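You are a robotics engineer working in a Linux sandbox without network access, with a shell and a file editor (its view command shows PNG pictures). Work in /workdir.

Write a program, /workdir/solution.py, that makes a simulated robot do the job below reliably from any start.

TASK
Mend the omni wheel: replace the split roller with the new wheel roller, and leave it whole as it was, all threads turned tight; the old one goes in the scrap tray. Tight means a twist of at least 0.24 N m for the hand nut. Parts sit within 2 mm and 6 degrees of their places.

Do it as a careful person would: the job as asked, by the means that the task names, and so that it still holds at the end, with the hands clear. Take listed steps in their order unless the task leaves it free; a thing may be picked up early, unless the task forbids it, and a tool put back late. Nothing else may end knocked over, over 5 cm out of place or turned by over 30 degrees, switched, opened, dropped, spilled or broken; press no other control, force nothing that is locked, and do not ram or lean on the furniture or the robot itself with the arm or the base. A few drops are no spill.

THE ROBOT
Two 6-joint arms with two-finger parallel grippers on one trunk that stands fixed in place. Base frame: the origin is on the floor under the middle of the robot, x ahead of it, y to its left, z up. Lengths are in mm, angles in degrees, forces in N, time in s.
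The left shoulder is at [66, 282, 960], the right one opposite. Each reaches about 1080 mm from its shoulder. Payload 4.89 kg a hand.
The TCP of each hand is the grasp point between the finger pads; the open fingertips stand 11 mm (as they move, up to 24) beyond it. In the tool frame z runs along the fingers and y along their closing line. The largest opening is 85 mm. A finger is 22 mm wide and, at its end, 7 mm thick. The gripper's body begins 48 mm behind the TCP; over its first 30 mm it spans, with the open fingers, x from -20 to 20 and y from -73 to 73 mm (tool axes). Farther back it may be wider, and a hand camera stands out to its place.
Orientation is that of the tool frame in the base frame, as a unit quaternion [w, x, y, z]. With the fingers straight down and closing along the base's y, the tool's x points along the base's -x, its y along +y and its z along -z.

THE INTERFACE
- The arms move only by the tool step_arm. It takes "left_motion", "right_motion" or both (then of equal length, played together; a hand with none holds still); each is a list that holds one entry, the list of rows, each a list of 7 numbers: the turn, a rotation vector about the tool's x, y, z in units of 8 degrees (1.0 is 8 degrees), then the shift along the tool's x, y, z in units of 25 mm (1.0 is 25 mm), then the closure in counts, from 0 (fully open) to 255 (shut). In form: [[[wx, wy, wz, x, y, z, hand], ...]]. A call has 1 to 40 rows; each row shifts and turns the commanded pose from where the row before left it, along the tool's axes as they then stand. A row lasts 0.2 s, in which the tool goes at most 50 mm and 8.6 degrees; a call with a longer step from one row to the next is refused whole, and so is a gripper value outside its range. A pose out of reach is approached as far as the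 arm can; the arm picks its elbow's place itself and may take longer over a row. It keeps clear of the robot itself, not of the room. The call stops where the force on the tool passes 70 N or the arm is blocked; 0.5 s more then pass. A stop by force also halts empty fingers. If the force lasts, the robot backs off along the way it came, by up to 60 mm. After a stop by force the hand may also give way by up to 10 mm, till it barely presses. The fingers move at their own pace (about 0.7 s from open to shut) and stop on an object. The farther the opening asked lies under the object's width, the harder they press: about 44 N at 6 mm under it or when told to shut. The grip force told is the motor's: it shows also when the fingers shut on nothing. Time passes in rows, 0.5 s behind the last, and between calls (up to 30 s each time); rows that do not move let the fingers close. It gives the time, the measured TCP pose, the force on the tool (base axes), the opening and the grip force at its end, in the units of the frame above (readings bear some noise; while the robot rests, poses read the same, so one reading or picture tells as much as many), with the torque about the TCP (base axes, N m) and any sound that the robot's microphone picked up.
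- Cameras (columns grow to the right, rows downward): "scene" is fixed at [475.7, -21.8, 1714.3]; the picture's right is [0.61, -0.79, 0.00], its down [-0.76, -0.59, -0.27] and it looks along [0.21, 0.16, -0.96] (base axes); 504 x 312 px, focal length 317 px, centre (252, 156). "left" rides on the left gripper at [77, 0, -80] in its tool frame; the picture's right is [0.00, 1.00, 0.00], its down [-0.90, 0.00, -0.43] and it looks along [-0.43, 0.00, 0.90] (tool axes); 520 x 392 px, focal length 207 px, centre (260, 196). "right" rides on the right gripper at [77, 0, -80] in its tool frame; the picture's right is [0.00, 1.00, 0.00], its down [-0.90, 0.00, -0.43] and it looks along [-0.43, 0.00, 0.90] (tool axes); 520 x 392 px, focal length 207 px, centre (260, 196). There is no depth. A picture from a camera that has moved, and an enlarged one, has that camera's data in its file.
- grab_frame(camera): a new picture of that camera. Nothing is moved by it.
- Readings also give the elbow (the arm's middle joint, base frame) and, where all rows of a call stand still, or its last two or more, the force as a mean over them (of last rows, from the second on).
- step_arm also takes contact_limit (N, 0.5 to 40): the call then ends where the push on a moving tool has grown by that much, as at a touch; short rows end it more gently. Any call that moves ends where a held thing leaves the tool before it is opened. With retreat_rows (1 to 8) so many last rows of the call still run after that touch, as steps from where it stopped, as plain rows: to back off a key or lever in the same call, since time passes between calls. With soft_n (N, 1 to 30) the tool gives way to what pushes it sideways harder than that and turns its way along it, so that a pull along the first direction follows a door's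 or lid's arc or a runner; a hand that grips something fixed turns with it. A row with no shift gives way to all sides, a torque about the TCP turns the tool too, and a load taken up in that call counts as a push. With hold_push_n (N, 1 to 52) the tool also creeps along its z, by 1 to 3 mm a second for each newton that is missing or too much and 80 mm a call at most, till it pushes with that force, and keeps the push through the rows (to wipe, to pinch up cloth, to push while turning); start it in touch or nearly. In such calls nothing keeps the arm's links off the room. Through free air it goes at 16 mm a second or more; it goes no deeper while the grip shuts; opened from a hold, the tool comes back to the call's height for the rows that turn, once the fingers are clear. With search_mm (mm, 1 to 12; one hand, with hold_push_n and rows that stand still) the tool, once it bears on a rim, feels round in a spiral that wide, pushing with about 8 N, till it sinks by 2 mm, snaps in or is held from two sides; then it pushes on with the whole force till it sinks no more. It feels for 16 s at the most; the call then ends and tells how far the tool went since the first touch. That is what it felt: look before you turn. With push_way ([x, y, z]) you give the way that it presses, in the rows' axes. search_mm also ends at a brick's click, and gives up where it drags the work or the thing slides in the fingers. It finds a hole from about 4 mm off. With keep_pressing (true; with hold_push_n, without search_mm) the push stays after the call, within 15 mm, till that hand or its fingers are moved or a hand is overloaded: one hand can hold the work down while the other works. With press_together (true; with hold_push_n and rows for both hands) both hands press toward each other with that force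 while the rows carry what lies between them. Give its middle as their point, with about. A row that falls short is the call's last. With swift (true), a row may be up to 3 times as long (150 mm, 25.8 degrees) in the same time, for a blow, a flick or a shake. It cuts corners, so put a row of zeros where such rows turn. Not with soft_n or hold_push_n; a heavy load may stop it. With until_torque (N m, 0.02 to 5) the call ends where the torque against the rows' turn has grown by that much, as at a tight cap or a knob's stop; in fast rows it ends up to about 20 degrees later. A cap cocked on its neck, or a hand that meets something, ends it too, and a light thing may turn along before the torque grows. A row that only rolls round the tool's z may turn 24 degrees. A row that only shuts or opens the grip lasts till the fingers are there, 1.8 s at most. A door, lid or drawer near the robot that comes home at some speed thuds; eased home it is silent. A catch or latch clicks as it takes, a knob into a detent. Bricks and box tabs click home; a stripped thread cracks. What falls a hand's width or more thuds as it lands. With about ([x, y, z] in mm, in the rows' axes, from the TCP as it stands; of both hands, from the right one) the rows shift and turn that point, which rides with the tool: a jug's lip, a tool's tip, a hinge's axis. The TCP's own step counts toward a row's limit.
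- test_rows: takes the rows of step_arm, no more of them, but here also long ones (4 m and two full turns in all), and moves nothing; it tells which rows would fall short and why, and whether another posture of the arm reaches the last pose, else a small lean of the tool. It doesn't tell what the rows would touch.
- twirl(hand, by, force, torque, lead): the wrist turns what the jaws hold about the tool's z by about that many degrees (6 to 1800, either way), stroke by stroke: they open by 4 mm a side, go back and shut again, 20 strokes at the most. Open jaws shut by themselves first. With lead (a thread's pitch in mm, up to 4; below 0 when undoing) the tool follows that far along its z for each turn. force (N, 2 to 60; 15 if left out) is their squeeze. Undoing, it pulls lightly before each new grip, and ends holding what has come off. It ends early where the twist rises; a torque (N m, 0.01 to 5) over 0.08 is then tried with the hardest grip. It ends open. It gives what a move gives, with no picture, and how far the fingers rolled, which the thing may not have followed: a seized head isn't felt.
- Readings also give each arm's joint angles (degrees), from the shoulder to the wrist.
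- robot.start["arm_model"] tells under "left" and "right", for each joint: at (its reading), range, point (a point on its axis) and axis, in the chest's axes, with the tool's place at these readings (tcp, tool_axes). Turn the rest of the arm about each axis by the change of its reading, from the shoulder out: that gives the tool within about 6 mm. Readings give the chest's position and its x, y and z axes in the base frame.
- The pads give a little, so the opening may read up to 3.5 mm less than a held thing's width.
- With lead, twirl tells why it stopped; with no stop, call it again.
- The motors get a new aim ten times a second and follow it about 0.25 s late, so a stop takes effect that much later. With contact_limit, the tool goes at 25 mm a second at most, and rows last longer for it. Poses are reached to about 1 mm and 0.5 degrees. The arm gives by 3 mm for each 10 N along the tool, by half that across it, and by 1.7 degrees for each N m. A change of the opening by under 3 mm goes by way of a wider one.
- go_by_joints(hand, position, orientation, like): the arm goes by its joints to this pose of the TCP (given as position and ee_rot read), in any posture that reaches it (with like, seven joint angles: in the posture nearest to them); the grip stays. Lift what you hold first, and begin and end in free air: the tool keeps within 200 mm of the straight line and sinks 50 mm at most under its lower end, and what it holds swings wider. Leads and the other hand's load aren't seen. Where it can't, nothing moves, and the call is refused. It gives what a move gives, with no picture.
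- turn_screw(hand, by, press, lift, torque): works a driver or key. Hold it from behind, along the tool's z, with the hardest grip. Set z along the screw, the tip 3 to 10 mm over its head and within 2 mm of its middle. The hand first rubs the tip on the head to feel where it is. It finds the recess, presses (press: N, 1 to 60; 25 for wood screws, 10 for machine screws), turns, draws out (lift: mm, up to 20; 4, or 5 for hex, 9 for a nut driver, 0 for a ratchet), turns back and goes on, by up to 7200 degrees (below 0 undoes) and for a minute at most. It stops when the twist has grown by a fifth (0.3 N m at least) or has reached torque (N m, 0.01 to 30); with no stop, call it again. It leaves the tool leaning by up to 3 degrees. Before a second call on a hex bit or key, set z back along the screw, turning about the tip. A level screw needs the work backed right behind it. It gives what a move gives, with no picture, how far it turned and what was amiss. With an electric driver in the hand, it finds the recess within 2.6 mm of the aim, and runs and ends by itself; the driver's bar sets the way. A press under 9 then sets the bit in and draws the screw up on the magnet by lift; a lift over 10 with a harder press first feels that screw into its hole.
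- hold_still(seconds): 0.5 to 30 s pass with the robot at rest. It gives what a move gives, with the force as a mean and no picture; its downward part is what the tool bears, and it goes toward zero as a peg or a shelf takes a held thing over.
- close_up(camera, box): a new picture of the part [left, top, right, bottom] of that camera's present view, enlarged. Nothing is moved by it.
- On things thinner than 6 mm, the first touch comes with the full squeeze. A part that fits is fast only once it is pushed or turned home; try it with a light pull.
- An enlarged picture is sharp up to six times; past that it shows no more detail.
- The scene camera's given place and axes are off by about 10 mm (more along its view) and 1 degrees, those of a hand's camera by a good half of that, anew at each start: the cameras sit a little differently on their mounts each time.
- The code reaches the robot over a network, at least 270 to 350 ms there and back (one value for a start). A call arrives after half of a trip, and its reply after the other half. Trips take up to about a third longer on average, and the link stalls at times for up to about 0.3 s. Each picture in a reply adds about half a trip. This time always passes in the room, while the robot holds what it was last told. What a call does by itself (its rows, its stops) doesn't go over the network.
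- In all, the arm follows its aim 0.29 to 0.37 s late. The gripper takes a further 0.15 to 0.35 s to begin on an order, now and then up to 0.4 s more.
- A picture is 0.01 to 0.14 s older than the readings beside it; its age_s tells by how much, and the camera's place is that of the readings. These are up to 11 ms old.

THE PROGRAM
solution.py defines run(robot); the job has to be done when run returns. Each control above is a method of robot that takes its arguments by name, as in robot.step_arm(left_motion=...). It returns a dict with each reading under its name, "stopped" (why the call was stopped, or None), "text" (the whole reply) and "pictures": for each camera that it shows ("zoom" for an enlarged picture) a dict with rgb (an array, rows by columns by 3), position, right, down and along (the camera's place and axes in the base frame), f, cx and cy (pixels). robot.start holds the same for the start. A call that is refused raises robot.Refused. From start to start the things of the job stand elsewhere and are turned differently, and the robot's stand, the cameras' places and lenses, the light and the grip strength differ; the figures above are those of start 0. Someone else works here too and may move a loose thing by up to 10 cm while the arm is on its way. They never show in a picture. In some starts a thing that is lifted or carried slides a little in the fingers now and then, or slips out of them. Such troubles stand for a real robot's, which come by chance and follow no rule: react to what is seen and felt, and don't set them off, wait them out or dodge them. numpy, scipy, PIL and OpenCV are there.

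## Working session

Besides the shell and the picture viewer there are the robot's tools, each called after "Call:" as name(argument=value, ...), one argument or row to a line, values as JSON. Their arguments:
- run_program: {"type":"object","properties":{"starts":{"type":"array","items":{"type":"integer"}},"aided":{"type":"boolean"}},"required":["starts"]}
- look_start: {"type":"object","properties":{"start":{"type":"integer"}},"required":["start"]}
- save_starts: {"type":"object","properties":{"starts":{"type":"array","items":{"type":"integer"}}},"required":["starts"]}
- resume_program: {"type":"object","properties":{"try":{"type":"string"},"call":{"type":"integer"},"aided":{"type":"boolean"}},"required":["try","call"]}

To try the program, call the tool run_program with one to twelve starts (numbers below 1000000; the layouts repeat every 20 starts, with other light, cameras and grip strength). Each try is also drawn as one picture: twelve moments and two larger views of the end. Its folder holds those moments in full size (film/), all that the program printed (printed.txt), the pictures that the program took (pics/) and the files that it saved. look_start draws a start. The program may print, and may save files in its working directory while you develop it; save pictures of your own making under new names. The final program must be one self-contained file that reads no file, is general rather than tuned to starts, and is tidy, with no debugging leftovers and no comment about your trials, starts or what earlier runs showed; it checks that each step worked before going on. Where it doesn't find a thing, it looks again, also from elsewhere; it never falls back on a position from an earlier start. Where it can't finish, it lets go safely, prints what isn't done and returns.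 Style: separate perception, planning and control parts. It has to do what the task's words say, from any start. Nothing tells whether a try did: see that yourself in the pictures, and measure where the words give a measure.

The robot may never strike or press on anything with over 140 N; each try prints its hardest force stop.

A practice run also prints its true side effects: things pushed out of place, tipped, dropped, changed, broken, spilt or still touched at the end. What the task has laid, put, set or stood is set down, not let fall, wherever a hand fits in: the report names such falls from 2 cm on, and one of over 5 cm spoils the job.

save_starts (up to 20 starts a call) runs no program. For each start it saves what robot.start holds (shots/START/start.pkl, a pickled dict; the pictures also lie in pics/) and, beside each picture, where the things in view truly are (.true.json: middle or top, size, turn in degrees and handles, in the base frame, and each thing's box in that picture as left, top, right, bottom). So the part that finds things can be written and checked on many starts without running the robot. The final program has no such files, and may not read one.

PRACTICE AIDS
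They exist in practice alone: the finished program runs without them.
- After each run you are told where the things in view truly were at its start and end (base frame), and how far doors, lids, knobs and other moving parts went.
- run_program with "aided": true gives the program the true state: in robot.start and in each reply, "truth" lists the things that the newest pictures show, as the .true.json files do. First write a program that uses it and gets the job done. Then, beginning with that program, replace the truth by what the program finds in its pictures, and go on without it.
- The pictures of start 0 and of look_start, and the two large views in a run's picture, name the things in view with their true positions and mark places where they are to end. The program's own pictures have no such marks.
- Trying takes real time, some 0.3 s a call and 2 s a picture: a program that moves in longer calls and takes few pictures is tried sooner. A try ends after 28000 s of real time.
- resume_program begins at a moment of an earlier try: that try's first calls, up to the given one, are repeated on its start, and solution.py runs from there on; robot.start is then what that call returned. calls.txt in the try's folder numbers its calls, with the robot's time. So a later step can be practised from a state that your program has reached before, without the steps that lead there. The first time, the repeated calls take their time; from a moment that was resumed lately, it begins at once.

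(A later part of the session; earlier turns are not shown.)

```bash
cd /workdir && cat src/20_vision.py
```

```text
# =============================================================================
# Perception
# =============================================================================

BENCH_RGB = np.array([200.0, 165.0, 112.0])   # every picture is balanced so that the bench looks so
CONTRAST = {                                  # colour mixes that are high on a part, nil on the bench
    "grey": np.array([0.15, -0.86, 1.0]),
    "green": np.array([-0.60, 1.0, -0.40]),
    "red": np.array([0.60, -1.0, 0.40]),
    "yellow": np.array([0.05, 0.62, -1.0]),
    "black": np.array([-0.4, -0.4, -0.2]),
    "olive": np.array([-1.0, 0.3, 0.2]),
}


def tints(rgb):
    """Logarithms of how much redder, bluer and lighter than the bench a colour is."""
    r, g, b = np.moveaxis(np.log((rgb + 4) / (BENCH_RGB + 4)), -1, 0)
    return r - g, b - g, g


class View:
    """A picture with its camera; for a hand's camera also the tool that may hide things."""

    def __init__(self, picture, tool=None, width=None):
        self.rgb = picture["rgb"].astype(np.float32)
        axes = np.column_stack([picture["right"], picture["down"], picture["along"]])
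        self.told = Pose(np.array(picture["position"], float), Rotation.from_matrix(axes).as_matrix())
        self.camera = self.told
        self.f = picture["f"]
        self.centre = np.array([picture["cx"], picture["cy"]]) - 0.5
        self.tool, self.width = tool, width

    def bench_colour(self):
        """The deepest tan that fills a fair part of the picture, or None."""
        pixels = cv2.blur(self.rgb, (3, 3))[::3, ::3].reshape(-1, 3)
        warm, blue, light = tints(pixels)
        tan = (abs(warm) < 0.18) & (light > -0.8)
        levels = np.arange(-0.2, 0.2, 0.01)
        shares = np.array([np.mean(tan & (abs(blue - level) < 0.025)) for level in levels])
        peaks = (shares > 0.035) & (shares == ndimage.maximum_filter1d(shares, 9))
        if not peaks.any():
            return None
        return np.median(pixels[tan & (abs(blue - levels[peaks][0]) < 0.035)], axis=0)

    def balance(self, bench_rgb):
        if bench_rgb is not None:
            self.rgb *= (BENCH_RGB / bench_rgb).astype(np.float32)
        return self

    def project(self, points):
        local = self.camera.inner(points)
        return self.f * local[..., :2] / np.maximum(local[..., 2:], 1.0) + self.centre

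    def sample(self, image, pixels):
        grid = pixels.astype(np.float32)
        return cv2.remap(image, grid[..., 0], grid[..., 1], cv2.INTER_LINEAR,
                         borderMode=cv2.BORDER_REPLICATE)

    def sees(self, points):
        """Which points lie in the picture and are not behind the gripper."""
        pixels = self.project(points)
        seen = np.all((pixels > 2) & (pixels < np.array(self.rgb.shape[1::-1]) - 3), -1)
        if self.tool is None:
            return seen
        eye, local = self.tool.inner(self.camera.p), self.tool.inner(points)
        tip, run = fingertip(self.width), np.maximum(eye[0] - local[..., 0], 1e-3)
        for x in (-12.0, -6.0, 0.0, 6.0, 12.0):
            crossing = eye + (local - eye) * ((eye[0] - x) / run)[..., None]
            back, out = tip - crossing[..., 2], abs(crossing[..., 1]) - self.width / 2
            finger = (back > -1) & (out > -0.7) & (out < 9 + np.maximum(0.7 * back, 2 * back - 45))
            seen &= ~((finger | (back > 55)) & (local[..., 0] < x))
        return seen


class Map:
    """Views laid out on a level plane, x along the columns and y along the rows."""

    def __init__(self, views, middle, radius, cell):
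        steps = np.arange(-radius, radius + cell / 2, cell)
        x, y = np.meshgrid(steps, steps)
        self.cell = cell
        self.points = np.stack([x, y, 0 * x], -1) + middle
        self.seen = np.array([view.sees(self.points) for view in views])
        layers = []
        for view in views:
            blur = view.f * cell / np.linalg.norm(view.camera.p - middle) / 3
            picture = cv2.GaussianBlur(view.rgb, (0, 0), max(blur, 0.3))
            layers.append(view.sample(picture, view.project(self.points)))
        self.warm, self.blue, self.light = tints(np.array(layers))

    def mask(self, colour):
        """At each place, the share of the views which show that colour there."""
        warm, blue, light = self.warm, self.blue, self.light
        shows = {
            "bench": (abs(warm) < 0.1) & (blue < 0.12) & (blue > -0.25) & (light > -0.7),
            "green": (warm < -0.45) & (blue < 0.25),
            "red": (warm > 0.42) & (blue > -0.05),
            "yellow": (blue < -0.5) & (warm > -0.1) & (warm < 0.4),
            "grey": (blue > 0.17) & (warm > -0.4) & (warm < 0.05) & (light > -0.9),
            "black": (light < -1.0) & (abs(warm) < 0.45),
            "olive": (light < -0.6) & (warm < -0.04) & (warm > -0.45) & (blue < 0.25),
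        }[colour]
        return np.sum(shows & self.seen, 0) / np.maximum(np.sum(self.seen, 0), 1)

    def distance(self, point):
        return np.linalg.norm(self.points[..., :2] - point[:2], axis=-1)

    def share(self, mask, kernel):
        """At each place, the share of the kernel's cells that the mask fills."""
        return cv2.filter2D(mask.astype(np.float32), -1, kernel / kernel.sum(),
                            borderType=cv2.BORDER_CONSTANT)

    def band(self, inner, outer):
        steps = np.arange(-int(outer / self.cell), int(outer / self.cell) + 1) * self.cell
        r = np.hypot(*np.meshgrid(steps, steps))
        return ((r >= inner) & (r <= outer)).astype(np.float32)

    def stencil(self, outline, yaw, radius):
        half = int(radius / self.cell)
        corners = (outline @ turn("z", yaw).T)[:, :2] / self.cell + half
        return cv2.fillPoly(np.zeros((2 * half + 1,) * 2, np.float32),
                            [np.round(corners * 16).astype(np.int32)], 1.0, shift=4)

    def peak(self, score):
        index = np.unravel_index(np.argmax(score), score.shape)
        return float(score[index]), self.points[index].copy()


@dataclass
class Edges:
    """Points of a shape with the pixels where their edges were found."""
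    points: np.ndarray
    pixels: np.ndarray
    normals: np.ndarray
    sought: int

    def misses(self, view, pose):
        return np.sum((view.project(pose.outer(self.points)) - self.pixels) * self.normals, -1)


def find_edges(view, part, pose, reach):
    """Seek the part's outline in the picture, up to reach (mm) from where the pose puts it."""
    points, along, outward = part.shape.outline(pose.inner(view.camera.p))
    seen = view.sees(pose.outer(points))
    points, along, outward = points[seen], along[seen], outward[seen]
    if len(points) < 8:
        return Edges(np.zeros((0, 3)), np.zeros((0, 2)), np.zeros((0, 2)), 8)
    pixels = view.project(pose.outer(points))
    normals = (view.project(pose.outer(points + 0.1 * along)) - pixels)[:, ::-1] * [1, -1]
    normals /= np.linalg.norm(normals, axis=1, keepdims=True) + 1e-9
    out = view.project(pose.outer(points + 0.1 * outward)) - pixels
    normals *= np.sign(np.sum(normals * out, 1))[:, None]

    span = max(2.5, reach * view.f / np.linalg.norm(pose.p - view.camera.p))
    steps = np.arange(-np.ceil(span) - 3, np.ceil(span) + 3.1, 0.5)
    image = view.rgb @ CONTRAST[part.colour].astype(np.float32)
    lines = view.sample(image, pixels[:, None] + steps[:, None] * normals[:, None])
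    fall = -ndimage.gaussian_filter1d(lines, 1.6, axis=1, order=1, mode="nearest")
    crest = (fall > np.roll(fall, 1, 1)) & (fall >= np.roll(fall, -1, 1)) & (abs(steps) <= span)
    best = np.argmax(crest * fall * (1 - 0.4 * (steps / span) ** 2).clip(0), 1).clip(1, len(steps) - 2)
    index = np.arange(len(points))
    before, top, after = (fall[index, best + k] for k in (-1, 0, 1))
    good = crest[index, best] & (top > max(0.6, 0.3 * np.percentile(top, 75)))
    shift = steps[best] + 0.25 * (after - before) / np.maximum(2 * top - before - after, 1e-6)
    return Edges(points[good], (pixels + shift[:, None] * normals)[good], normals[good], len(points))


LEVEL = np.array([9.0, 9.0, 0.02, 0.01, 0.01, 9.0])      # how freely a fit may shift and turn a pose
ANY_HEIGHT = np.array([9.0, 9.0, 9.0, 0.01, 0.01, 9.0])
ON_SHAFT = np.array([0.3, 0.3, 9.0, 0.01, 0.01, 9.0])
NO_ROLL = np.array([9.0, 9.0, 9.0, 0.01, 9.0, 9.0])
ANY_POSE = np.full(6, 9.0)


def fit_pose(view, part, guess, freedom=LEVEL, reaches=(3.0, 1.5, 0.7, 0.5)):
    """Fit the part to the picture; gives the pose and the share of its outline that agrees."""
    step = np.zeros(6)
    for reach in reaches:
        edges = find_edges(view, part, guess.nudged(step), reach)
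        if len(edges.points) < 8:
            return guess, 0.0
        scale = max(0.4, 0.3 * reach * view.f / np.linalg.norm(guess.p - view.camera.p))

        def residuals(x):
            return np.concatenate([tempered(edges.misses(view, guess.nudged(x)), scale), x / freedom])

        step = least_squares(residuals, step, x_scale=np.minimum(freedom, 1.0), max_nfev=12).x
    pose = guess.nudged(step)
    return pose, float(np.sum(abs(edges.misses(view, pose)) < 1.0) / edges.sought)


def agreement(view, part, pose, reach):
    """How much of the part's outline has an edge near it, nearer ones counting for more."""
    edges = find_edges(view, part, pose, reach)
    misses = edges.misses(view, pose) * np.linalg.norm(pose.p - view.camera.p) / view.f
    return float(np.sum(1 - np.minimum(abs(misses) / reach, 1)) / edges.sought)


def tempered(misses, scale):
    """Residuals whose squares grow only slowly for outliers."""
    return np.sign(misses) * scale * np.sqrt(np.log1p((misses / scale) ** 2))


def match_part(views, part, near, radius, cell, shunned=(), surround=None):
    """The score and level pose of the likeliest patch of the part's colour and outline near a pose.

    Shunned are (point, radius) pairs; surround is the colour that the patch has to lie amid.
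    """
    chart = Map(views, near.p + part.waist * UP, radius + part.radius + 32, cell)
    mask, handicap = chart.mask(part.colour), 9.0 * (chart.distance(near.p) > radius)
    for point, keep_off in shunned:
        handicap += 9.0 * (chart.distance(point) < keep_off)
    if surround:
        amid = chart.share(chart.mask(surround), chart.band(part.radius + 16, part.radius + 30))
        handicap += 2 * np.maximum(0.55 - amid, 0)
    found = []
    steps = np.arange(-7, 8) if part.period in (45, 180) else np.zeros(1)     # the others look round
    for yaw in near.yaw + steps * part.period / 15:
        inside = chart.stencil(part.footprint, yaw, part.radius + 12)
        gap = ndimage.distance_transform_edt(inside == 0) * cell
        halo = ((gap > 4) & (gap < 11)).astype(np.float32)
        score, point = chart.peak(chart.share(mask, inside) - chart.share(mask, halo) - handicap)
        found.append((score, Pose.level(point - part.waist * UP, yaw)))
    return max(found, key=lambda item: item[0])


def measure_part(view, part, near, radius):
    """The exact pose of a part that lies level within radius of a pose, or None."""
    score, rough = match_part([view], part, near, radius, 1.0)
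    yaws = np.arange(4) * part.period / 4 if part.period < 45 else [0.0]
    guesses = [near] + [Pose.level(rough.p, rough.yaw + yaw) for yaw in yaws if score > 0.3]
    pose, share = max((fit_pose(view, part, guess) for guess in guesses), key=lambda fit: fit[1])
    yaw = near.yaw if part is CAP else nearest(pose.yaw, near.yaw, part.period)
    return Pose.level(pose.p, yaw) if share > 0.4 else None


def measure_on_shaft(view, part, seat):
    """The pose of a part that is on the shaft, at its seat or higher, or None."""
    yaws = [0.0] if part is CAP else np.arange(0, part.period, 7.5)
    guesses = [Pose.level(seat.p + height * UP, seat.yaw + yaw)
               for height in np.arange(0, SHAFT_LENGTH + 1 - part.seat.p[2], 4) for yaw in yaws]
    likeliest = sorted(guesses, key=lambda guess: -agreement(view, part, guess, 2.0))[:4]
    pose, share = max((fit_pose(view, part, guess, ON_SHAFT) for guess in likeliest), key=lambda fit: fit[1])
    if share < 0.4 or flat_distance(pose.p, seat.p) > 3 or pose.p[2] < seat.p[2] - 3:
        return None
    height = pose.p[2] if pose.p[2] > seat.p[2] + 2 else seat.p[2]
    return Pose.level(at_height(seat.p, height), nearest(pose.yaw, seat.yaw, part.period))


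def measure_held(view, part, expected):
    """The pose of the part in the fingers: as high and level as expected unless it clearly slid."""
    slid = [expected.nudged([0, 0, height, 0, 0, yaw])
            for height, yaw in ((0, 0), (4, 0), (-4, 0), (-8, 0), (0, 5), (0, -5))]
    pose, share = expected, 0.15
    for guesses, freedom, gain in (([expected], LEVEL, 0.1), (slid, ANY_HEIGHT, 0.1),
                                   (slid, NO_ROLL if part.shape is BARREL else ANY_POSE, 0.15)):
        fit = max((fit_pose(view, part, guess, freedom) for guess in guesses), key=lambda fit: fit[1])
        if fit[1] > share + gain:
            pose, share = fit
    return pose


def spot_wheel(view, bench_z):
    """The score and place of the likeliest ring of green rollers amid bare bench."""
    chart = Map([view], np.array([650.0, 0.0, bench_z + HUB_HEIGHT]), 620, 4.0)
    green = chart.mask("green")
    rollers = np.minimum(chart.share(green, chart.band(50, 74)), 0.45)
    amid = np.minimum(chart.share(chart.mask("bench"), chart.band(82, 104)), 0.6)
    return chart.peak(rollers * amid / 0.27 - 2 * chart.share(green, chart.band(0, 36)))


def measure_wheel(view, near, heights=(0.0,)):
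    """The pose of the closed wheel near a point, and the share of the cover's rim that agrees."""
    found = []
    for height in heights:
        chart = Map([view], near + (height + COVER.waist) * UP, 115, 1.5)
        grey, green = chart.mask("grey"), chart.mask("green")
        for yaw in range(0, 45, 3):
            spokes = chart.stencil(COVER.footprint, yaw, 72)
            score, point = chart.peak(chart.share(grey, spokes * chart.band(40, 72))
                                      + chart.share(green, (1 - spokes) * chart.band(52, 72)))
            found.append((score, Pose.level(point - COVER.waist * UP, yaw)))
    likeliest = sorted(found, key=lambda item: -item[0])[:len(heights)]
    return max((fit_pose(view, COVER, pose, ANY_HEIGHT, (5.0, 3.0, 1.5, 0.7, 0.5))
                for _, pose in likeliest), key=lambda fit: fit[1])


def calibrate(views, poses, height=None):
    """Find the error of the camera's mount and the wheel's pose that make all the views agree.

    poses holds the wheel's pose as each view alone shows it; height is its z if that is known.
    Also gives the share of the cover's rim that agrees.
    """
    rough = Pose.level(np.mean([pose.p for pose in poses], 0), poses[0].yaw)
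    cameras = [view.camera for view in views]
    edges = [find_edges(view, COVER, Pose.level(pose.p, nearest(pose.yaw, rough.yaw, 45)), 0.6)
             for view, pose in zip(views, poses)]

    def wheel_for(x):
        for view, camera in zip(views, cameras):
            view.camera = camera.nudged(x[:6])
        return rough.nudged([*x[6:8], x[8] if height is None else height - rough.p[2], 0, 0, x[9]])

    def misses(x):
        wheel = wheel_for(x)
        return np.concatenate([found.misses(view, wheel) for view, found in zip(views, edges)])

    x = np.zeros(10)
    for scale in (5.0, 0.5, 0.5, 0.5):
        x = least_squares(lambda x: np.concatenate([tempered(misses(x), scale), x / 30]), x, max_nfev=25).x
        edges = [find_edges(view, COVER, wheel_for(x), 0.6) for view in views]
    return x[:6], wheel_for(x), np.sum(abs(misses(x)) < 1.0) / sum(found.sought for found in edges)


def green_shares(views, hub):
    """How much green each of the eight bays shows, beginning at the hub's x axis."""
    chart = Map(views, hub.p + 5 * UP, 80, 1.5)
    green = chart.mask("green")
    return np.array([green[chart.distance(hub.outer(62 * heading(45 * bay))) < 7].mean()
                     for bay in range(8)])


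class Eye:
    """A hand's camera, with what has been learnt of its mount and its colours."""

    def __init__(self, hand):
        self.hand = hand
        self.whole = View(hand.robot.start["pictures"][hand.side])
        self.mount = hand.pose.inverse() @ self.whole.told
        self.mount_error = np.zeros(6)
        self.bench_rgb = self.whole.bench_colour()
        self.sightings = []

    def look(self, point=None, radius=0.0):
        """A new view: the whole picture, or one enlarged round a point."""
        hand = self.hand
        if point is None:
            reply = hand.robot.grab_frame(camera=hand.side)
        else:
            reply = hand.robot.close_up(camera=hand.side, box=self.box(point, radius))
        view = View(next(iter(reply["pictures"].values())), hand.pose, hand.width)
        self.sightings.append((hand.pose, view.told.p))
        if point is None and view.bench_colour() is not None:
            self.bench_rgb = view.bench_colour()
        return self.correct(view.balance(self.bench_rgb))

    def box(self, point, radius):
        self.whole.camera = (self.hand.pose @ self.mount).nudged(self.mount_error)
        size = np.array(self.whole.rgb.shape[1::-1])
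        depth = self.whole.camera.inner(point)[2]
        half = size / 2 * np.clip(2 * radius * self.whole.f / depth / size[1], 0.2, 1.0)
        middle = np.clip(self.whole.project(point), half, size - half)
        return [int(round(edge)) for edge in (*(middle - half), *(middle + half))]

    def correct(self, view):
        """Allow for the mount's error, and for the steady shift between camera and arm readings."""
        design = np.vstack([np.hstack([tool.R, np.eye(3)[:, :2]]) for tool, _ in self.sightings])
        gaps = np.concatenate([place - tool.outer(self.mount.p) for tool, place in self.sightings])
        shift = np.linalg.solve(design.T @ design + 0.01 * np.eye(5), design.T @ gaps)[3:]
        view.camera = Pose(view.told.p - [*shift, 0], view.told.R).nudged(self.mount_error)
        return view
```

```bash
cd /workdir && cat src/30_plan.py src/40_hand.py
```

```text
# =============================================================================
# Planning
# =============================================================================

USUAL_BENCH_Z = 740.0    # where the search for the wheel begins
HIGH_Z = 1095.0          # the hands are over everything that stands on the bench
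HOLD_DOWN_WIDTH = 63.0
STACK = (CAP, NUT, SPROCKET, COVER)
WHEEL_TOUR = ((150, 0, 50, 230), (150, 0, 0, 180), (60, 0, 0, 180), (0, 20, -30, 190),
              (-30, 0, 0, 180), (-120, 0, 0, 180), (-120, -10, -50, 230))


def viewpoint(hand, point, swing, pitch, aside, distance):
    """The tool pose from which the camera looks at the point; swing is from the easy yaw."""
    yaw = hand.easy_yaw(point) + hand.sign * swing
    axes = tool_at(point, yaw, pitch).R
    camera = point + aside * heading(yaw + 90) - distance * axes @ [-0.431, 0, 0.902]
    return Pose(camera - axes @ [77, 0, -80], axes)


def parking_pose(hand):
    return tool_at([420, 400 * hand.sign, HIGH_Z], 0)


def grasp_pose(hand, part, pose, things=()):
    """Where the tool takes the part: a roller across its barrel, the nut by two lobes a side.

    Where the yaw is free, it keeps the fingers off the things, (point, radius) pairs.
    """
    def room(yaw):
        fingers = [pose.p + side * (part.opening / 2 + 7) * heading(yaw + 90) for side in (1, -1)]
        return min([24] + [flat_distance(finger, point) - radius for finger in fingers for point, radius in things])

    yaw = hand.easy_yaw(pose.p)
    if part.shape is BARREL:
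        return tool_at(pose.p + part.grip * UP, nearest(pose.yaw, yaw, 180))
    if part is NUT:
        yaw = nearest(pose.yaw + NUT.period / 2, yaw, NUT.period)
    return tool_at(pose.p + part.grip * UP, max(yaw + np.array([0, 30, -30, 60, -60, 90]), key=room))


def hold_down_pose(helper, hub):
    """The helper leans in from its side, its fingertips on two opposite spokes of the cover."""
    yaw = nearest(hub.yaw + HUB.period / 2, -55.0 * helper.sign, HUB.period)
    axes = tool_at(hub.p, yaw, -47).R
    return Pose(hub.p + 7.5 * UP - heading(yaw) - axes @ [11, 0, fingertip(HOLD_DOWN_WIDTH)], axes)


def choose_spots(views, hand, wheel, things, parts):
    """For each part a place on bare bench near the wheel, with room for the hand all round.

    things are (point, radius) pairs of the low things known. Whatever else isn't bench may be
    tall or may be the bench's edge, and gets a wider berth.
    """
    chart = Map(views, wheel, 420, 4.0)
    bare = ndimage.binary_closing(chart.mask("bench") > 0.4, iterations=1)
    room = np.full(bare.shape, np.inf)
    for point, radius in things:
        bare |= chart.distance(point) < radius + 18
        room = np.minimum(room, chart.distance(point) - radius)
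    berth = ndimage.distance_transform_edt(bare) * chart.cell
    reach = chart.distance(hand.base)
    effort = 0.05 * chart.distance(wheel) + np.interp(reach, [0, 400, 790, 870, 1300], [400, 0, 0, 10, 440])
    spots = {}
    for part in sorted(parts, key=lambda part: -part.radius):
        spare = np.minimum(berth - max(80, part.radius + 25), room - max(52, part.radius + 15))
        _, spots[part] = chart.peak(np.minimum(spare, 8) - effort)
        room = np.minimum(room, chart.distance(spots[part]) - part.radius)
    return spots


# =============================================================================
# Control
# =============================================================================

class Hand:
    """One arm with its gripper. It keeps the newest readings."""

    def __init__(self, robot, side):
        self.robot, self.side = robot, side
        self.sign = 1 if side == "left" else -1
        self.base = np.add(robot.start["chest position"], robot.start["arm_model"][side]["point"][0])
        self.load = None
        self.note(robot.start)
        self.closure = closure_for(self.width)

    def note(self, reply):
        side = self.side
        w, x, y, z = reply[f"{side}_ee_rot"]
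        self.pose = Pose(np.array(reply[f"{side}_position"], float),
                         Rotation.from_quat([x, y, z, w]).as_matrix())
        self.width = reply[f"{side}_width"]
        self.force = np.array(reply[f"{side}_ft_force"])
        self.twist = reply[f"{side}_ft_torque"][2]
        self.stopped = reply["stopped"]
        self.heard_snap = "snap" in reply["text"]

    def easy_yaw(self, point):
        """The yaw that puts the wrist in the middle of its range over this point."""
        lean = np.degrees(np.arcsin(133 / flat_distance(point, self.base)))
        return bearing(point - self.base) + self.sign * lean

    def within_reach(self, pose):
        """The pose, drawn in toward the arm's base as far as the elbow needs to stay bent."""
        wrist = pose.outer([0, 0, -242]) - self.base
        farthest = np.hypot(np.sqrt(795 ** 2 - wrist[2] ** 2) + 100, 133)
        return pose.shifted(at_height(wrist, 0) * min(farthest / np.hypot(*wrist[:2]) - 1, 0))

    def yaw_at(self, pose):
        return nearest(bearing(pose.R[:, 1]) - 90, self.easy_yaw(pose.p))

    @property
    def yaw(self):
        return self.yaw_at(self.pose)

    def play(self, rows, **options):
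        rows = [[*map(float, row), self.closure] for row in rows]
        self.note(self.robot.step_arm(**{f"{self.side}_motion": [rows]}, **options))
        if self.load and self.width < self.load.width - 9:
            lost, self.load = self.load, None
            raise Mishap(f"the {lost.name} is not in the fingers")

    def rows_through(self, poses):
        steps = [a.inverse() @ b for a, b in zip([self.pose, *poses], poses)]
        return [[*Rotation.from_matrix(s.R).as_rotvec(degrees=True) / 8, *s.p / 25] for s in steps]

    def line(self, start, end, stride):
        """Poses from start to end; the yaw goes round the way that the wrist allows."""
        swing = self.yaw_at(end) - self.yaw_at(start)
        lean = Rotation.from_matrix((turn("z", swing) @ start.R).T @ end.R).as_rotvec(degrees=True)
        count = int(max(np.linalg.norm(end.p - start.p) / stride,
                        np.hypot(swing, np.linalg.norm(lean)) / 8.2)) + 1
        return [Pose(start.p + t * (end.p - start.p), turn("z", t * swing) @ start.R)
                .nudged([0, 0, 0, *t * lean]) for t in np.arange(1, count + 1) / count]

    def move(self, *waypoints):
        """Go through the waypoints in straight lines, as far as they are in reach, and come to rest."""
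        stride, poses = 30.0 if self.load else 42.0, []
        waypoints = [self.within_reach(pose) for pose in waypoints]
        for start, end in zip([self.pose, *waypoints], waypoints):
            poses += [self.within_reach(pose) for pose in self.line(start, end, stride)] + [end]
        poses.append(waypoints[-1])
        for _ in range(10):
            batch, poses = poses[:MOST_ROWS], poses[MOST_ROWS:]
            self.play(self.rows_through(batch))
            if self.stopped and "left the tool" not in self.stopped:
                raise Failure(f"the {self.side} arm was held up: {self.stopped}")
            if self.stopped:     # fingers that spring back from a touch also end a call
                reached = np.argmin([np.linalg.norm(pose.p - self.pose.p) for pose in batch])
                poses = self.line(self.pose, batch[reached], stride) + batch[reached + 1:] + poses
            if not poses:
                break
        if np.linalg.norm(self.pose.p - waypoints[-1].p) > 20:
            raise Failure(f"the {self.side} arm can't reach {waypoints[-1].p.round()}")

    def feel_to(self, target, newtons=5):
        """Go slowly to the target; tells whether something was touched on the way."""
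        self.play(self.rows_through(self.line(self.pose, target, 5.0)[:MOST_ROWS]), contact_limit=newtons)
        return bool(self.stopped)

    def settle(self, target):
        """Take out the last millimetre or two; rows under a held push run true."""
        for _ in range(3):
            self.play(self.rows_through(self.line(self.pose, target, 5.0)), hold_push_n=1)
            if flat_distance(self.pose.p, target.p) < 0.45 and abs(self.pose.p[2] - target.p[2]) < 0.9:
                return

    def press(self, newtons, rows, line=None, way=-UP, **options):
        """Creep up or down, at 0.4 mm a row for each newton, till the push is that strong.

        It first lines up over the pose given as line, or else gives way to what pushes it aside.
        """
        line = line or self.pose.shifted(0.15 * self.force)
        poses = self.line(self.pose, Pose(at_height(line.p, self.pose.p[2]), line.R), 5.0)
        poses = (poses + poses[-1:] * rows)[:MOST_ROWS]
        self.play(self.rows_through(poses), hold_push_n=newtons,
                  push_way=[float(c) for c in way @ self.pose.R], **options)

    def creep(self, distance, newtons, line=None):
        """Press on for as long as it takes to rise by that distance, or to sink if it's negative."""
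        self.press(newtons, int(abs(distance) / (0.4 * newtons)) + 3, line, np.sign(distance) * UP)

    def rest(self, rows=1, **options):
        self.play([[0] * 6] * rows, **options)

    def roll(self, degrees, rate, **options):
        """Turn about the upright tool, anticlockwise from above, by rate degrees a row."""
        count = int(abs(degrees) / rate) + 1
        self.play([[0, 0, -degrees / count / 8, 0, 0, 0]] * count, **options)

    def set_opening(self, width):
        """The fingers go to this opening during the next move."""
        self.load, self.closure = None, closure_for(width)

    def release(self, width):
        """Ease off any push, then open."""
        self.press(1, 3)
        self.set_opening(width)
        self.rest()

    def grip(self, part):
        self.load, self.closure = part, SHUT
        self.rest()
        if abs(self.width - part.width) > 3.5:
            raise Mishap(f"the fingers didn't close on the {part.name}")
```

```bash
cd /workdir && cat src/50_job.py
```

```text
# =============================================================================
# The job
# =============================================================================

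HOVER = 42.0             # the tool looks at a part from this far over its grasp
STROKE = 300.0           # the nut's turn with each grip
TIGHT = 0.38             # the twist aimed for, well over the 0.24 N m asked
TRIES = 4


class Job:
    """The steps of the repair, with what is known of the bench."""

    def __init__(self, robot):
        self.robot = robot
        self.hands = [Hand(robot, "left"), Hand(robot, "right")]
        self.eyes = {hand: Eye(hand) for hand in self.hands}
        self.hand, self.helper = self.hands
        self.hub = None          # its x axis passes through the split roller's bay
        self.where = {}          # each thing's pose as last known
        self.held = None         # the pose of the worker's load in its tool frame
        self.holding_down = False

    def steps(self):
        return [("find the wheel, the new roller and the tray", self.survey),
                *((f"take off the {part.name}", partial(self.lay_aside, part)) for part in STACK),
                ("put the split roller in the scrap tray", partial(self.shift, OLD_ROLLER, self.scrap)),
                ("fit the new roller", partial(self.shift, NEW_ROLLER, self.fit_roller)),
                ("put back the cover", partial(self.shift, COVER, self.fit_on_square)),
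                ("put back the sprocket", partial(self.shift, SPROCKET, self.fit_on_square)),
                ("screw the hand nut tight", partial(self.shift, NUT, self.fit_nut)),
                ("push on the hub cap", partial(self.shift, CAP, self.fit_cap)),
                ("check the wheel and the tray", self.final_check)]

    @property
    def eye(self):
        return self.eyes[self.hand]

    @property
    def bench_z(self):
        return self.hub.p[2] - HUB_HEIGHT

    def seat(self, part):
        return self.hub @ part.seat

    def on_wheel(self, part):
        return flat_distance(self.where[part].p, self.seat(part).p) < 6

    def things(self, but=None):
        """The middle and the radius of each thing known."""
        return [(self.hub.p, HUB.radius)] + [(pose.p, CRADLE_RADIUS if part is NEW_ROLLER else part.radius)
                                             for part, pose in self.where.items() if part is not but]

    def loose_grasp(self, part):
        return grasp_pose(self.hand, part, self.where[part], self.things(but=part))

    # --- looking -------------------------------------------------------------

    def wheel_sightings(self):
        """Likely places of the wheel: from the first pictures, then from other viewpoints."""
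        def scene(reply):
            view = View(reply["pictures"]["scene"])
            return view.balance(view.bench_colour())

        def likely(views):
            found = sorted((spot_wheel(view, USUAL_BENCH_Z) for view in views), key=lambda item: -item[0])
            return [point for score, point in found if score > 0.55]

        yield from likely([scene(self.robot.start)])
        yield from likely([eye.look() for eye in self.eyes.values()])
        for hand, other in zip(self.hands, self.hands[::-1]):
            for x, y in ((500, 300), (700, 150), (500, 0)):
                other.move(parking_pose(other))
                hand.move(tool_at([x, y * hand.sign, HIGH_Z], 0))
                yield from likely([self.eyes[hand].look(), scene(self.robot.grab_frame(camera="scene"))])

    def find_wheel(self):
        for hand in self.hands:
            hand.move(hand.pose.no_lower_than(HIGH_Z))
        for point in self.wheel_sightings():
            self.hand, self.helper = self.hands if point[1] > -150 else self.hands[::-1]
            self.helper.move(parking_pose(self.helper))
            self.hand.move(viewpoint(self.hand, point, 150, 10, 0, 440))
            self.eye.look()
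            pose, share = measure_wheel(self.eye.look(point, 135), point, (-40, -20, 0, 20, 40))
            if share > 0.5:
                return pose
        raise Failure("the wheel is nowhere to be seen")

    def survey(self):
        """Find the wheel, learn the camera's mount from views all round it, find the split roller."""
        self.hub = self.find_wheel()
        for _ in range(2):
            views, poses = [], []
            for station in WHEEL_TOUR:
                self.hand.move(viewpoint(self.hand, self.hub.p + 25 * UP, *station))
                view = self.eye.look(self.hub.p, 100)
                pose, share = measure_wheel(view, self.hub.p, (-12, 0, 12))
                if share > 0.5:
                    views.append(view)
                    poses.append(pose)
            if len(views) < 5:
                continue
            _, self.hub, _ = calibrate([self.eye.correct(view) for view in views], poses)
            error, hub, share = calibrate([self.eye.correct(view) for view in views], poses, self.feel_height())
            greens = green_shares(views, hub)
            if share > 0.6 and np.min(greens) < 0.3 and np.sort(greens)[1] > 0.5:
                self.eye.mount_error = error
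                self.hub = hub @ Pose.level([0, 0, 0], 45 * np.argmin(greens))
                self.where = {part: self.seat(part) for part in (*STACK, OLD_ROLLER)}
                for part in (NEW_ROLLER, TRAY):
                    self.where[part] = self.search(part, self.hub.p)
                return
        raise Failure("the wheel and its split roller can't be made out")

    def feel_height(self):
        """The hub's height, by a touch of the fingertips on the cap."""
        self.hand.set_opening(4)
        touch = tool_at(self.hub.p + (CAP_TOP + fingertip(4)) * UP, self.hand.yaw)
        self.travel(touch.shifted(12 * UP))
        short = self.lower(touch, 3)
        if abs(short) > 6:
            raise Failure("the hub cap is not where it was seen")
        return self.hub.p[2] + short

    def overlook(self, point):
        """Two whole pictures from high over a point of the bench, taken from opposite sides."""
        swings = sorted((-90, 90), key=lambda swing: abs(
            self.hand.easy_yaw(point) + self.hand.sign * swing - self.hand.yaw))
        views = []
        for swing in swings:
            self.travel(viewpoint(self.hand, at_height(point, self.bench_z), swing, 10, 0, 470))
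            views.append(self.eye.look())
        return views

    def pick_out(self, views, part, point):
        """The part's rough pose on the bench round that point if the views show it, else None."""
        height = CRADLE_HEIGHT if part is NEW_ROLLER else part.underside
        near = Pose.level(at_height(point, self.bench_z + height), self.where.get(part, self.hub).yaw)
        shunned = [(self.hub.p, HUB.radius + 8)] + [(pose.p, other.radius) for other, pose in self.where.items()
                                                    if other.colour == part.colour and other is not part]
        score, pose = match_part(views, part, near, 330, 2.5, shunned, "bench")
        return pose if score > 0.35 else None

    def search(self, part, near):
        """Seek a thing on the bench, from over the place where it should be and then all round."""
        around = [self.hub.p + 160 * heading(angle) for angle in (180, 90, 270, 0)]
        for point in (near, self.hub.p, *around):
            pose = self.pick_out(self.overlook(point), part, point)
            if pose:
                return pose
        raise Failure(f"the {part.name} is nowhere to be seen")

    def locate(self, part):
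        """Hover over a part that lies loose and measure it; follow it if it has been moved."""
        for _ in range(6):
            guess = self.where[part]
            self.travel(self.loose_grasp(part).shifted(HOVER * UP))
            pose = measure_part(self.eye.look(guess.p, part.radius + 28), part, guess, 22)
            self.where[part] = pose or self.search(part, guess.p)
            if pose and flat_distance(pose.p, guess.p) < 6 and abs(nearest(pose.yaw - guess.yaw, 0)) < 15:
                return
        raise Failure(f"the {part.name} can't be made out")

    def measure_hub(self, view):
        rim = COVER if self.on_wheel(COVER) else HUB
        pose, share = fit_pose(view, rim, self.hub, reaches=(4.0, 2.0, 1.0, 0.5))
        if share > 0.35:
            self.hub = Pose.level(at_height(pose.p, self.hub.p[2]), pose.yaw)
        return share > 0.35

    def look_at_wheel(self, swings=(0, 90, -90)):
        """A view from over the wheel, which also renews the hub's pose."""
        for swing in swings:
            self.travel(viewpoint(self.hand, self.hub.p + 25 * UP, swing, 0, 0, 185))
            view = self.eye.look(self.hub.p + 5 * UP, 88)
            if self.measure_hub(view):
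                return view
        raise Failure("the wheel is not on its stand as it was")

    def find_in_wheel(self, part):
        """The part's pose if it is on the shaft or, for a roller, in the bay; else None."""
        if part.shape is not BARREL:
            poses = (measure_on_shaft(self.look_at_wheel((swing, swing + 20)), part, self.seat(part))
                     for swing in (0, 90))
            return next(filter(None, poses), None)
        to_bay = self.hand.sign * nearest(self.hub.yaw + 180 - self.hand.easy_yaw(self.hub.p), 0)
        view = self.look_at_wheel((np.clip(to_bay, -150, 150), 0))
        score, pose = match_part([view], part, self.seat(part), 10, 1.0)
        if score < 0.35:
            return None
        return measure_part(view, part, self.seat(part), 10) if part is NEW_ROLLER else self.seat(part)

    def free_spot(self, part):
        """A place for the part on the bench as it now is, with room left for those to follow."""
        views = self.overlook(self.hub.p)
        for thing in (NEW_ROLLER, TRAY):
            self.where[thing] = self.pick_out(views, thing, self.hub.p) or self.where[thing]
        waiting = [other for other in STACK if other is part or self.on_wheel(other)]
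        return choose_spots(views, self.hand, at_height(self.hub.p, self.bench_z), self.things(), waiting)[part]

    # --- taking --------------------------------------------------------------

    def travel(self, target):
        """Go up, across and down. A load is carried low unless it has to pass over the shaft."""
        hand, start = self.hand, self.hand.pose
        if flat_distance(start.p, target.p) < 8:
            return hand.move(target)
        low = hand.load and passing_distance(start.p, target.p, self.hub.p) > 55
        level = max(self.hub.p[2] + (60 if low else 108), start.p[2], target.p[2])
        hand.move(start.no_lower_than(level), target.no_lower_than(level), target)

    def shift(self, part, put):
        """Take a part and put it in its next place; after a mishap find it and begin again."""
        for _ in range(TRIES):
            try:
                self.take(part)
                put(part)
                return
            except Mishap as mishap:
                print(f"{mishap}; looking for it")
                self.recover(part)
        raise Failure(f"the {part.name} keeps getting away")

    def recover(self, part):
        """Open the hand and see where the part has got to."""
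        last = self.hand.pose @ self.held if self.held else self.where[part]
        self.held = None
        self.hand.set_opening(part.opening)
        self.hand.rest(2)
        self.let_wheel_go()
        self.where[part] = Pose.level(at_height(last.p, self.bench_z + part.underside), last.yaw)
        self.where[part] = self.find_in_wheel(part) or self.search(part, last.p)

    def take(self, part):
        self.hand.set_opening(part.opening)
        if not self.on_wheel(part):
            self.locate(part)
            self.grasp(part, self.loose_grasp(part))
            return self.hand.creep(12, 6)
        pose = self.find_in_wheel(part)
        if pose is None:
            raise Mishap(f"the {part.name} is not in the wheel")
        self.where[part] = pose
        if part is CAP:
            self.pull_cap()
        elif part is NUT:
            self.unscrew_nut()
        else:
            self.grasp(part, grasp_pose(self.hand, part, pose))
        self.lift_clear(part)

    def grasp(self, part, pose):
        self.travel(pose.shifted(HOVER * UP))
        if self.hand.feel_to(pose.shifted(UP)) and self.hand.pose.p[2] > pose.p[2] + 3:
            raise Mishap(f"something is in the way of the {part.name}")
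        self.hand.settle(pose)
        self.hand.grip(part)
        self.held = self.hand.pose.inverse() @ self.where[part]

    def clearance(self, part):
        """How far over its seat a part is clear of the wheel."""
        return 28.0 if part.shape is BARREL else SHAFT_LENGTH + 7 - part.seat.p[2]

    def height_over(self, pose):
        return (self.hand.pose @ self.held).p[2] - pose.p[2]

    def lift_clear(self, part):
        """Draw a part up out of the wheel; if the wheel comes along, let both down again."""
        start = self.hand.pose
        for step in (3, 70, 70):
            missing = self.clearance(part) - self.height_over(self.seat(part))
            if missing > 0:
                self.hand.creep(min(missing, step), 6)
            if self.hand.force[2] < -2.6:
                self.lower(start, 3)
                self.let_go(part)
                raise Mishap(f"the {part.name} sticks to the wheel")

    def comes_away(self):
        """Pull too weakly to lift the wheel; tells whether the gripped part follows."""
        self.hand.press(1, 3)
        before = self.hand.pose.p[2]
        self.hand.creep(5, 2)
        return self.hand.pose.p[2] > before + 3.5 and self.hand.force[2] > -2.3

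    def hold_wheel_down(self):
        helper, pose = self.helper, hold_down_pose(self.helper, self.hub)
        back = -heading(helper.yaw_at(pose))
        self.travel(tool_at(at_height(self.hub.p, 1000), bearing(back)))
        helper.set_opening(HOLD_DOWN_WIDTH)
        self.holding_down = True
        helper.move(pose.shifted(170 * back + 230 * UP), pose.shifted(45 * back + 85 * UP),
                    pose.shifted(14 * UP))
        helper.settle(pose.shifted(8 * UP))
        helper.creep(-10, 4)
        helper.press(15, 5, keep_pressing=True)
        if helper.force[2] < 10 or abs(helper.pose.p[2] - pose.p[2]) > 4:
            raise Mishap("the helping hand is not on the cover")
        return bearing(back)

    def let_wheel_go(self):
        if self.holding_down:
            pose = hold_down_pose(self.helper, self.hub)
            back = -heading(self.helper.yaw_at(pose))
            self.hand.move(self.hand.pose.no_lower_than(self.hub.p[2] + 125))
            self.helper.release(HOLD_DOWN_WIDTH + 12)
            self.helper.move(pose.shifted(16 * UP), pose.shifted(90 * back + 45 * UP),
                             pose.shifted(200 * back + 250 * UP), parking_pose(self.helper))
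            self.holding_down = False

    def pull_cap(self):
        self.grasp(CAP, tool_at(self.where[CAP].p + CAP.grip * UP, self.hold_wheel_down()))
        for newtons in (14, 16, 17):
            self.hand.press(newtons, 6, way=UP)
            if self.height_over(self.seat(CAP)) > 9:
                return self.let_wheel_go()
        raise Failure("the hub cap won't come off")

    def regrip_nut(self, end):
        """Take the nut anew with the wrist at one end (1 or -1) of its range."""
        hand, nut = self.hand, self.where[NUT]
        yaw = nearest(nut.yaw + NUT.period / 2, hand.easy_yaw(nut.p) + end * STROKE / 2, NUT.period)
        if hand.load:
            hand.release(NUT.opening)
        hand.roll(yaw - hand.yaw, 23)
        hand.settle(tool_at(nut.p + NUT.grip * UP, yaw))
        hand.grip(NUT)
        self.held = hand.pose.inverse() @ Pose.level(nut.p, hand.yaw - NUT.period / 2)

    def turn_nut(self, degrees, rate, **options):
        """Turn it and follow it along the thread; gives how far it rose."""
        before = self.hand.pose.p[2]
        self.hand.roll(degrees, rate, **options)
        rose = self.hand.pose.p[2] - before
        height = np.clip(self.where[NUT].p[2] + rose - self.seat(NUT).p[2], 0, THREAD_LENGTH + 2)
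        self.where[NUT] = Pose.level(self.seat(NUT).p + height * UP, self.hand.yaw - NUT.period / 2)
        return rose

    def unscrew_nut(self):
        over = grasp_pose(self.hand, NUT, self.where[NUT])
        self.travel(over.shifted(HOVER * UP))
        self.hand.feel_to(over)
        for _ in range(14):
            self.regrip_nut(-1)
            rose = self.turn_nut(STROKE, 22, hold_push_n=2)
            if (rose < 0.7 or self.height_over(self.seat(NUT)) > THREAD_LENGTH) and self.comes_away():
                return
        raise Failure("the hand nut won't come off")

    # --- putting -------------------------------------------------------------

    def bring(self, part, target, clear):
        """Carry the part to clear over the target, see how it sits in the fingers, and give the
        tool pose that puts it there."""
        hand = self.hand
        for _ in range(3):
            self.travel((target @ self.held.inverse()).shifted(clear * UP))
            expected = hand.pose @ self.held
            seen = measure_held(self.eye.look(expected.p + part.waist * UP, part.radius + 14), part, expected)
            self.held = hand.pose.inverse() @ seen
            if np.linalg.norm(seen.p - expected.p) < 2.5 and (expected.inverse() @ seen).tilt < 3:
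                break
        return target @ self.held.inverse()

    def lower(self, goal, newtons):
        """Let the load down to the goal until it bears; gives how far short of it that was."""
        for _ in range(3):
            self.hand.creep(min(goal.p[2] - self.hand.pose.p[2], 0) - 2, newtons, goal)
            if self.hand.force[2] > 0.4 * newtons or self.hand.pose.p[2] < goal.p[2] - 8:
                break
        return self.hand.pose.p[2] - goal.p[2]

    def let_go(self, part):
        pose = self.hand.pose @ self.held
        self.hand.release(part.opening)
        self.where[part], self.held = Pose.level(pose.p, pose.yaw), None

    def carried_pose(self, point):
        """The level pose that the load has at this point when the wrist is at ease."""
        return Pose.level(point, (tool_at(point, self.hand.easy_yaw(point)) @ self.held).yaw)

    def lay_aside(self, part):
        self.shift(part, partial(self.set_down, self.free_spot(part)))

    def set_down(self, spot, part):
        for _ in range(TRIES):
            target = self.carried_pose(spot + part.underside * UP)
            if self.lower(self.bring(part, target, 22), 4) < 5:
                self.let_go(part)
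                self.where[part] = Pose.level(at_height(self.where[part].p, target.p[2]), self.where[part].yaw)
                return self.locate(part)
            self.hand.creep(25, 6)
            spot = self.free_spot(part)
        raise Failure(f"there is no free place for the {part.name}")

    def tray_view(self):
        """A view of the tray, which also renews its pose."""
        for _ in range(4):
            tray = self.where[TRAY]
            self.travel(viewpoint(self.hand, tray.p + 15 * UP, 0, -15, 0, 200))
            view = self.eye.look(tray.p, 130)
            score, pose = match_part([view], TRAY, tray, 60, 2.0)
            self.where[TRAY] = pose if score > 0.5 else self.search(TRAY, tray.p)
            if score > 0.5 and flat_distance(pose.p, tray.p) < 25:
                return view
        raise Failure("the scrap tray can't be made out")

    def scrap_in_tray(self):
        view = self.tray_view()
        floor = self.where[TRAY].shifted((TRAY_FLOOR + OLD_ROLLER.underside) * UP)
        return match_part([view], OLD_ROLLER, floor, 45, 1.0)[0] > 0.25

    def scrap(self, part):
        for _ in range(TRIES):
            self.tray_view()
            tray = self.where[TRAY]
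            point = tray.p + (TRAY_FLOOR + part.underside) * UP
            yaw = nearest(tray.yaw + 90, self.carried_pose(point).yaw, 180)
            if self.lower(self.bring(part, Pose.level(point, yaw), 30), 4) < 8:
                self.let_go(part)
                if self.scrap_in_tray():
                    return
                raise Mishap("the split roller is not in the tray")
            self.hand.creep(20, 6)
        raise Failure("something is in the way in the scrap tray")

    def fit_roller(self, part):
        """Lower it between the forks, giving way as its pins find the notches. Where its barrel
        meets a fork, try a little further along."""
        def seat(offset):
            yaw = nearest(self.seat(part).yaw, self.carried_pose(self.seat(part).p).yaw, 180)
            return Pose.level(self.seat(part).outer([offset, 0, 0]), yaw)

        for offset in (0, 1, -1, 0, 2, -2, 3, -3):
            self.bring(part, seat(offset), self.clearance(part))
            self.measure_hub(self.eye.look(self.hub.outer([25, 0, 0]), 75))
            self.lower(seat(offset) @ self.held.inverse(), 2.5)
            for _ in range(3):
                if 1.5 < self.height_over(seat(offset)) < 8:
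                    self.hand.press(3.5, 4)
            if self.height_over(seat(offset)) < 7:
                return self.confirm(part)
            self.lift_clear(part)
        raise Failure("the new roller won't go into its forks")

    def slide_on(self, part, seat, allowed):
        """Lower a part over the shaft; tells whether it sank to within allowed of its seat."""
        goal = self.bring(part, seat, self.clearance(part))
        if self.lower(goal, 6) > allowed:
            self.hand.rest(10, hold_push_n=8, search_mm=3)
        if self.height_over(seat) > allowed:
            self.lift_clear(part)
            return False
        return True

    def fit_on_square(self, part):
        """The cover or the sprocket. It goes back turned as it was; failing that, a step further."""
        for steps in (0, 1, -1, 2, 0):
            yaw = nearest(self.hub.yaw + steps * part.period, self.carried_pose(self.hub.p).yaw, 90)
            if self.slide_on(part, Pose.level(self.seat(part).p, yaw), 2.5):
                return self.confirm(part)
        raise Failure(f"the {part.name} won't go on the shaft")

    def fit_nut(self, part):
        if not any(self.slide_on(part, self.carried_pose(self.seat(part).p), THREAD_LENGTH + 3)
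                   for _ in range(TRIES)):
            raise Failure("the hand nut won't go on the shaft")
        nut = self.hand.pose @ self.held
        self.where[NUT] = Pose.level(at_height(self.hub.p, nut.p[2]), nut.yaw)
        for _ in range(14):
            self.regrip_nut(1)
            self.turn_nut(-STROKE, 12, hold_push_n=4, until_torque=0.15)
            if self.hand.stopped and self.tighten():
                return self.confirm(part)
        self.let_go(part)
        raise Mishap("the hand nut doesn't take the thread")

    def tighten(self):
        """Turn on in small steps; tells whether the nut is tight, not just turning stiffly."""
        hand, tight_readings = self.hand, 0
        for step in range(25):
            if hand.yaw < hand.easy_yaw(hand.pose.p) - 168 or (step > 8 and hand.twist < 0.1):
                return False
            self.turn_nut(-2.5, 1.5)
            if hand.twist > 0.25 and self.where[NUT].p[2] > self.seat(NUT).p[2] + 4.5:
                self.let_go(NUT)
                raise Mishap("the hand nut jams on the thread")
            tight_readings += hand.twist > TIGHT
            if tight_readings == 2:
                return True
        return False

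    def fit_cap(self, part):
        seat = self.seat(part)
        for _ in range(TRIES):
            self.lower(self.bring(part, self.carried_pose(seat.p), self.clearance(part)), 4)
            for newtons in (20, 28):
                self.hand.press(newtons, 8)
                if self.hand.heard_snap:
                    break
            if self.hand.heard_snap or (self.height_over(seat) < 2 and not self.comes_away()):
                return self.confirm(part)
            self.lift_clear(part)
        raise Failure("the hub cap won't snap on")

    def confirm(self, part):
        """Let go of a part just fitted and see that it sits in its place."""
        self.let_go(part)
        pose = self.find_in_wheel(part)
        if pose is None or np.linalg.norm(pose.p - self.seat(part).p) > 2.2:
            raise Mishap(f"the {part.name} doesn't sit right")
        self.where[part] = pose

    def final_check(self):
        views = [self.look_at_wheel((swing, swing + 20)) for swing in (0, 90, -90)]
        if np.min(green_shares(views, self.hub)) < 0.4:
            raise Failure("a roller is missing from the wheel")
        if not self.scrap_in_tray():
            self.shift(OLD_ROLLER, self.scrap)

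    def withdraw(self):
        """Let whatever is still held down until it bears, and take both hands away."""
        def let_down():
            if self.hand.load:
                self.lower(tool_at(at_height(self.hand.pose.p, self.bench_z + 20), self.hand.yaw), 4)
                self.hand.release(self.hand.load.opening)

        def rise():
            self.hand.move(self.hand.pose.no_lower_than(HIGH_Z), parking_pose(self.hand))

        for action in (let_down, self.let_wheel_go, rise):
            try:
                action()
            except (Failure, Mishap, self.robot.Refused) as trouble:
                print(f"while withdrawing: {trouble}")


def run(robot):
    job = Job(robot)
    to_do = job.steps()
    try:
        while to_do:
            to_do[0][1]()
            print(f"done: {to_do.pop(0)[0]}")
    except (Failure, Mishap, robot.Refused) as trouble:
        print(f"stopped because {trouble}")
        print("not done: " + "; ".join(name for name, _ in to_do))
    job.withdraw()
```

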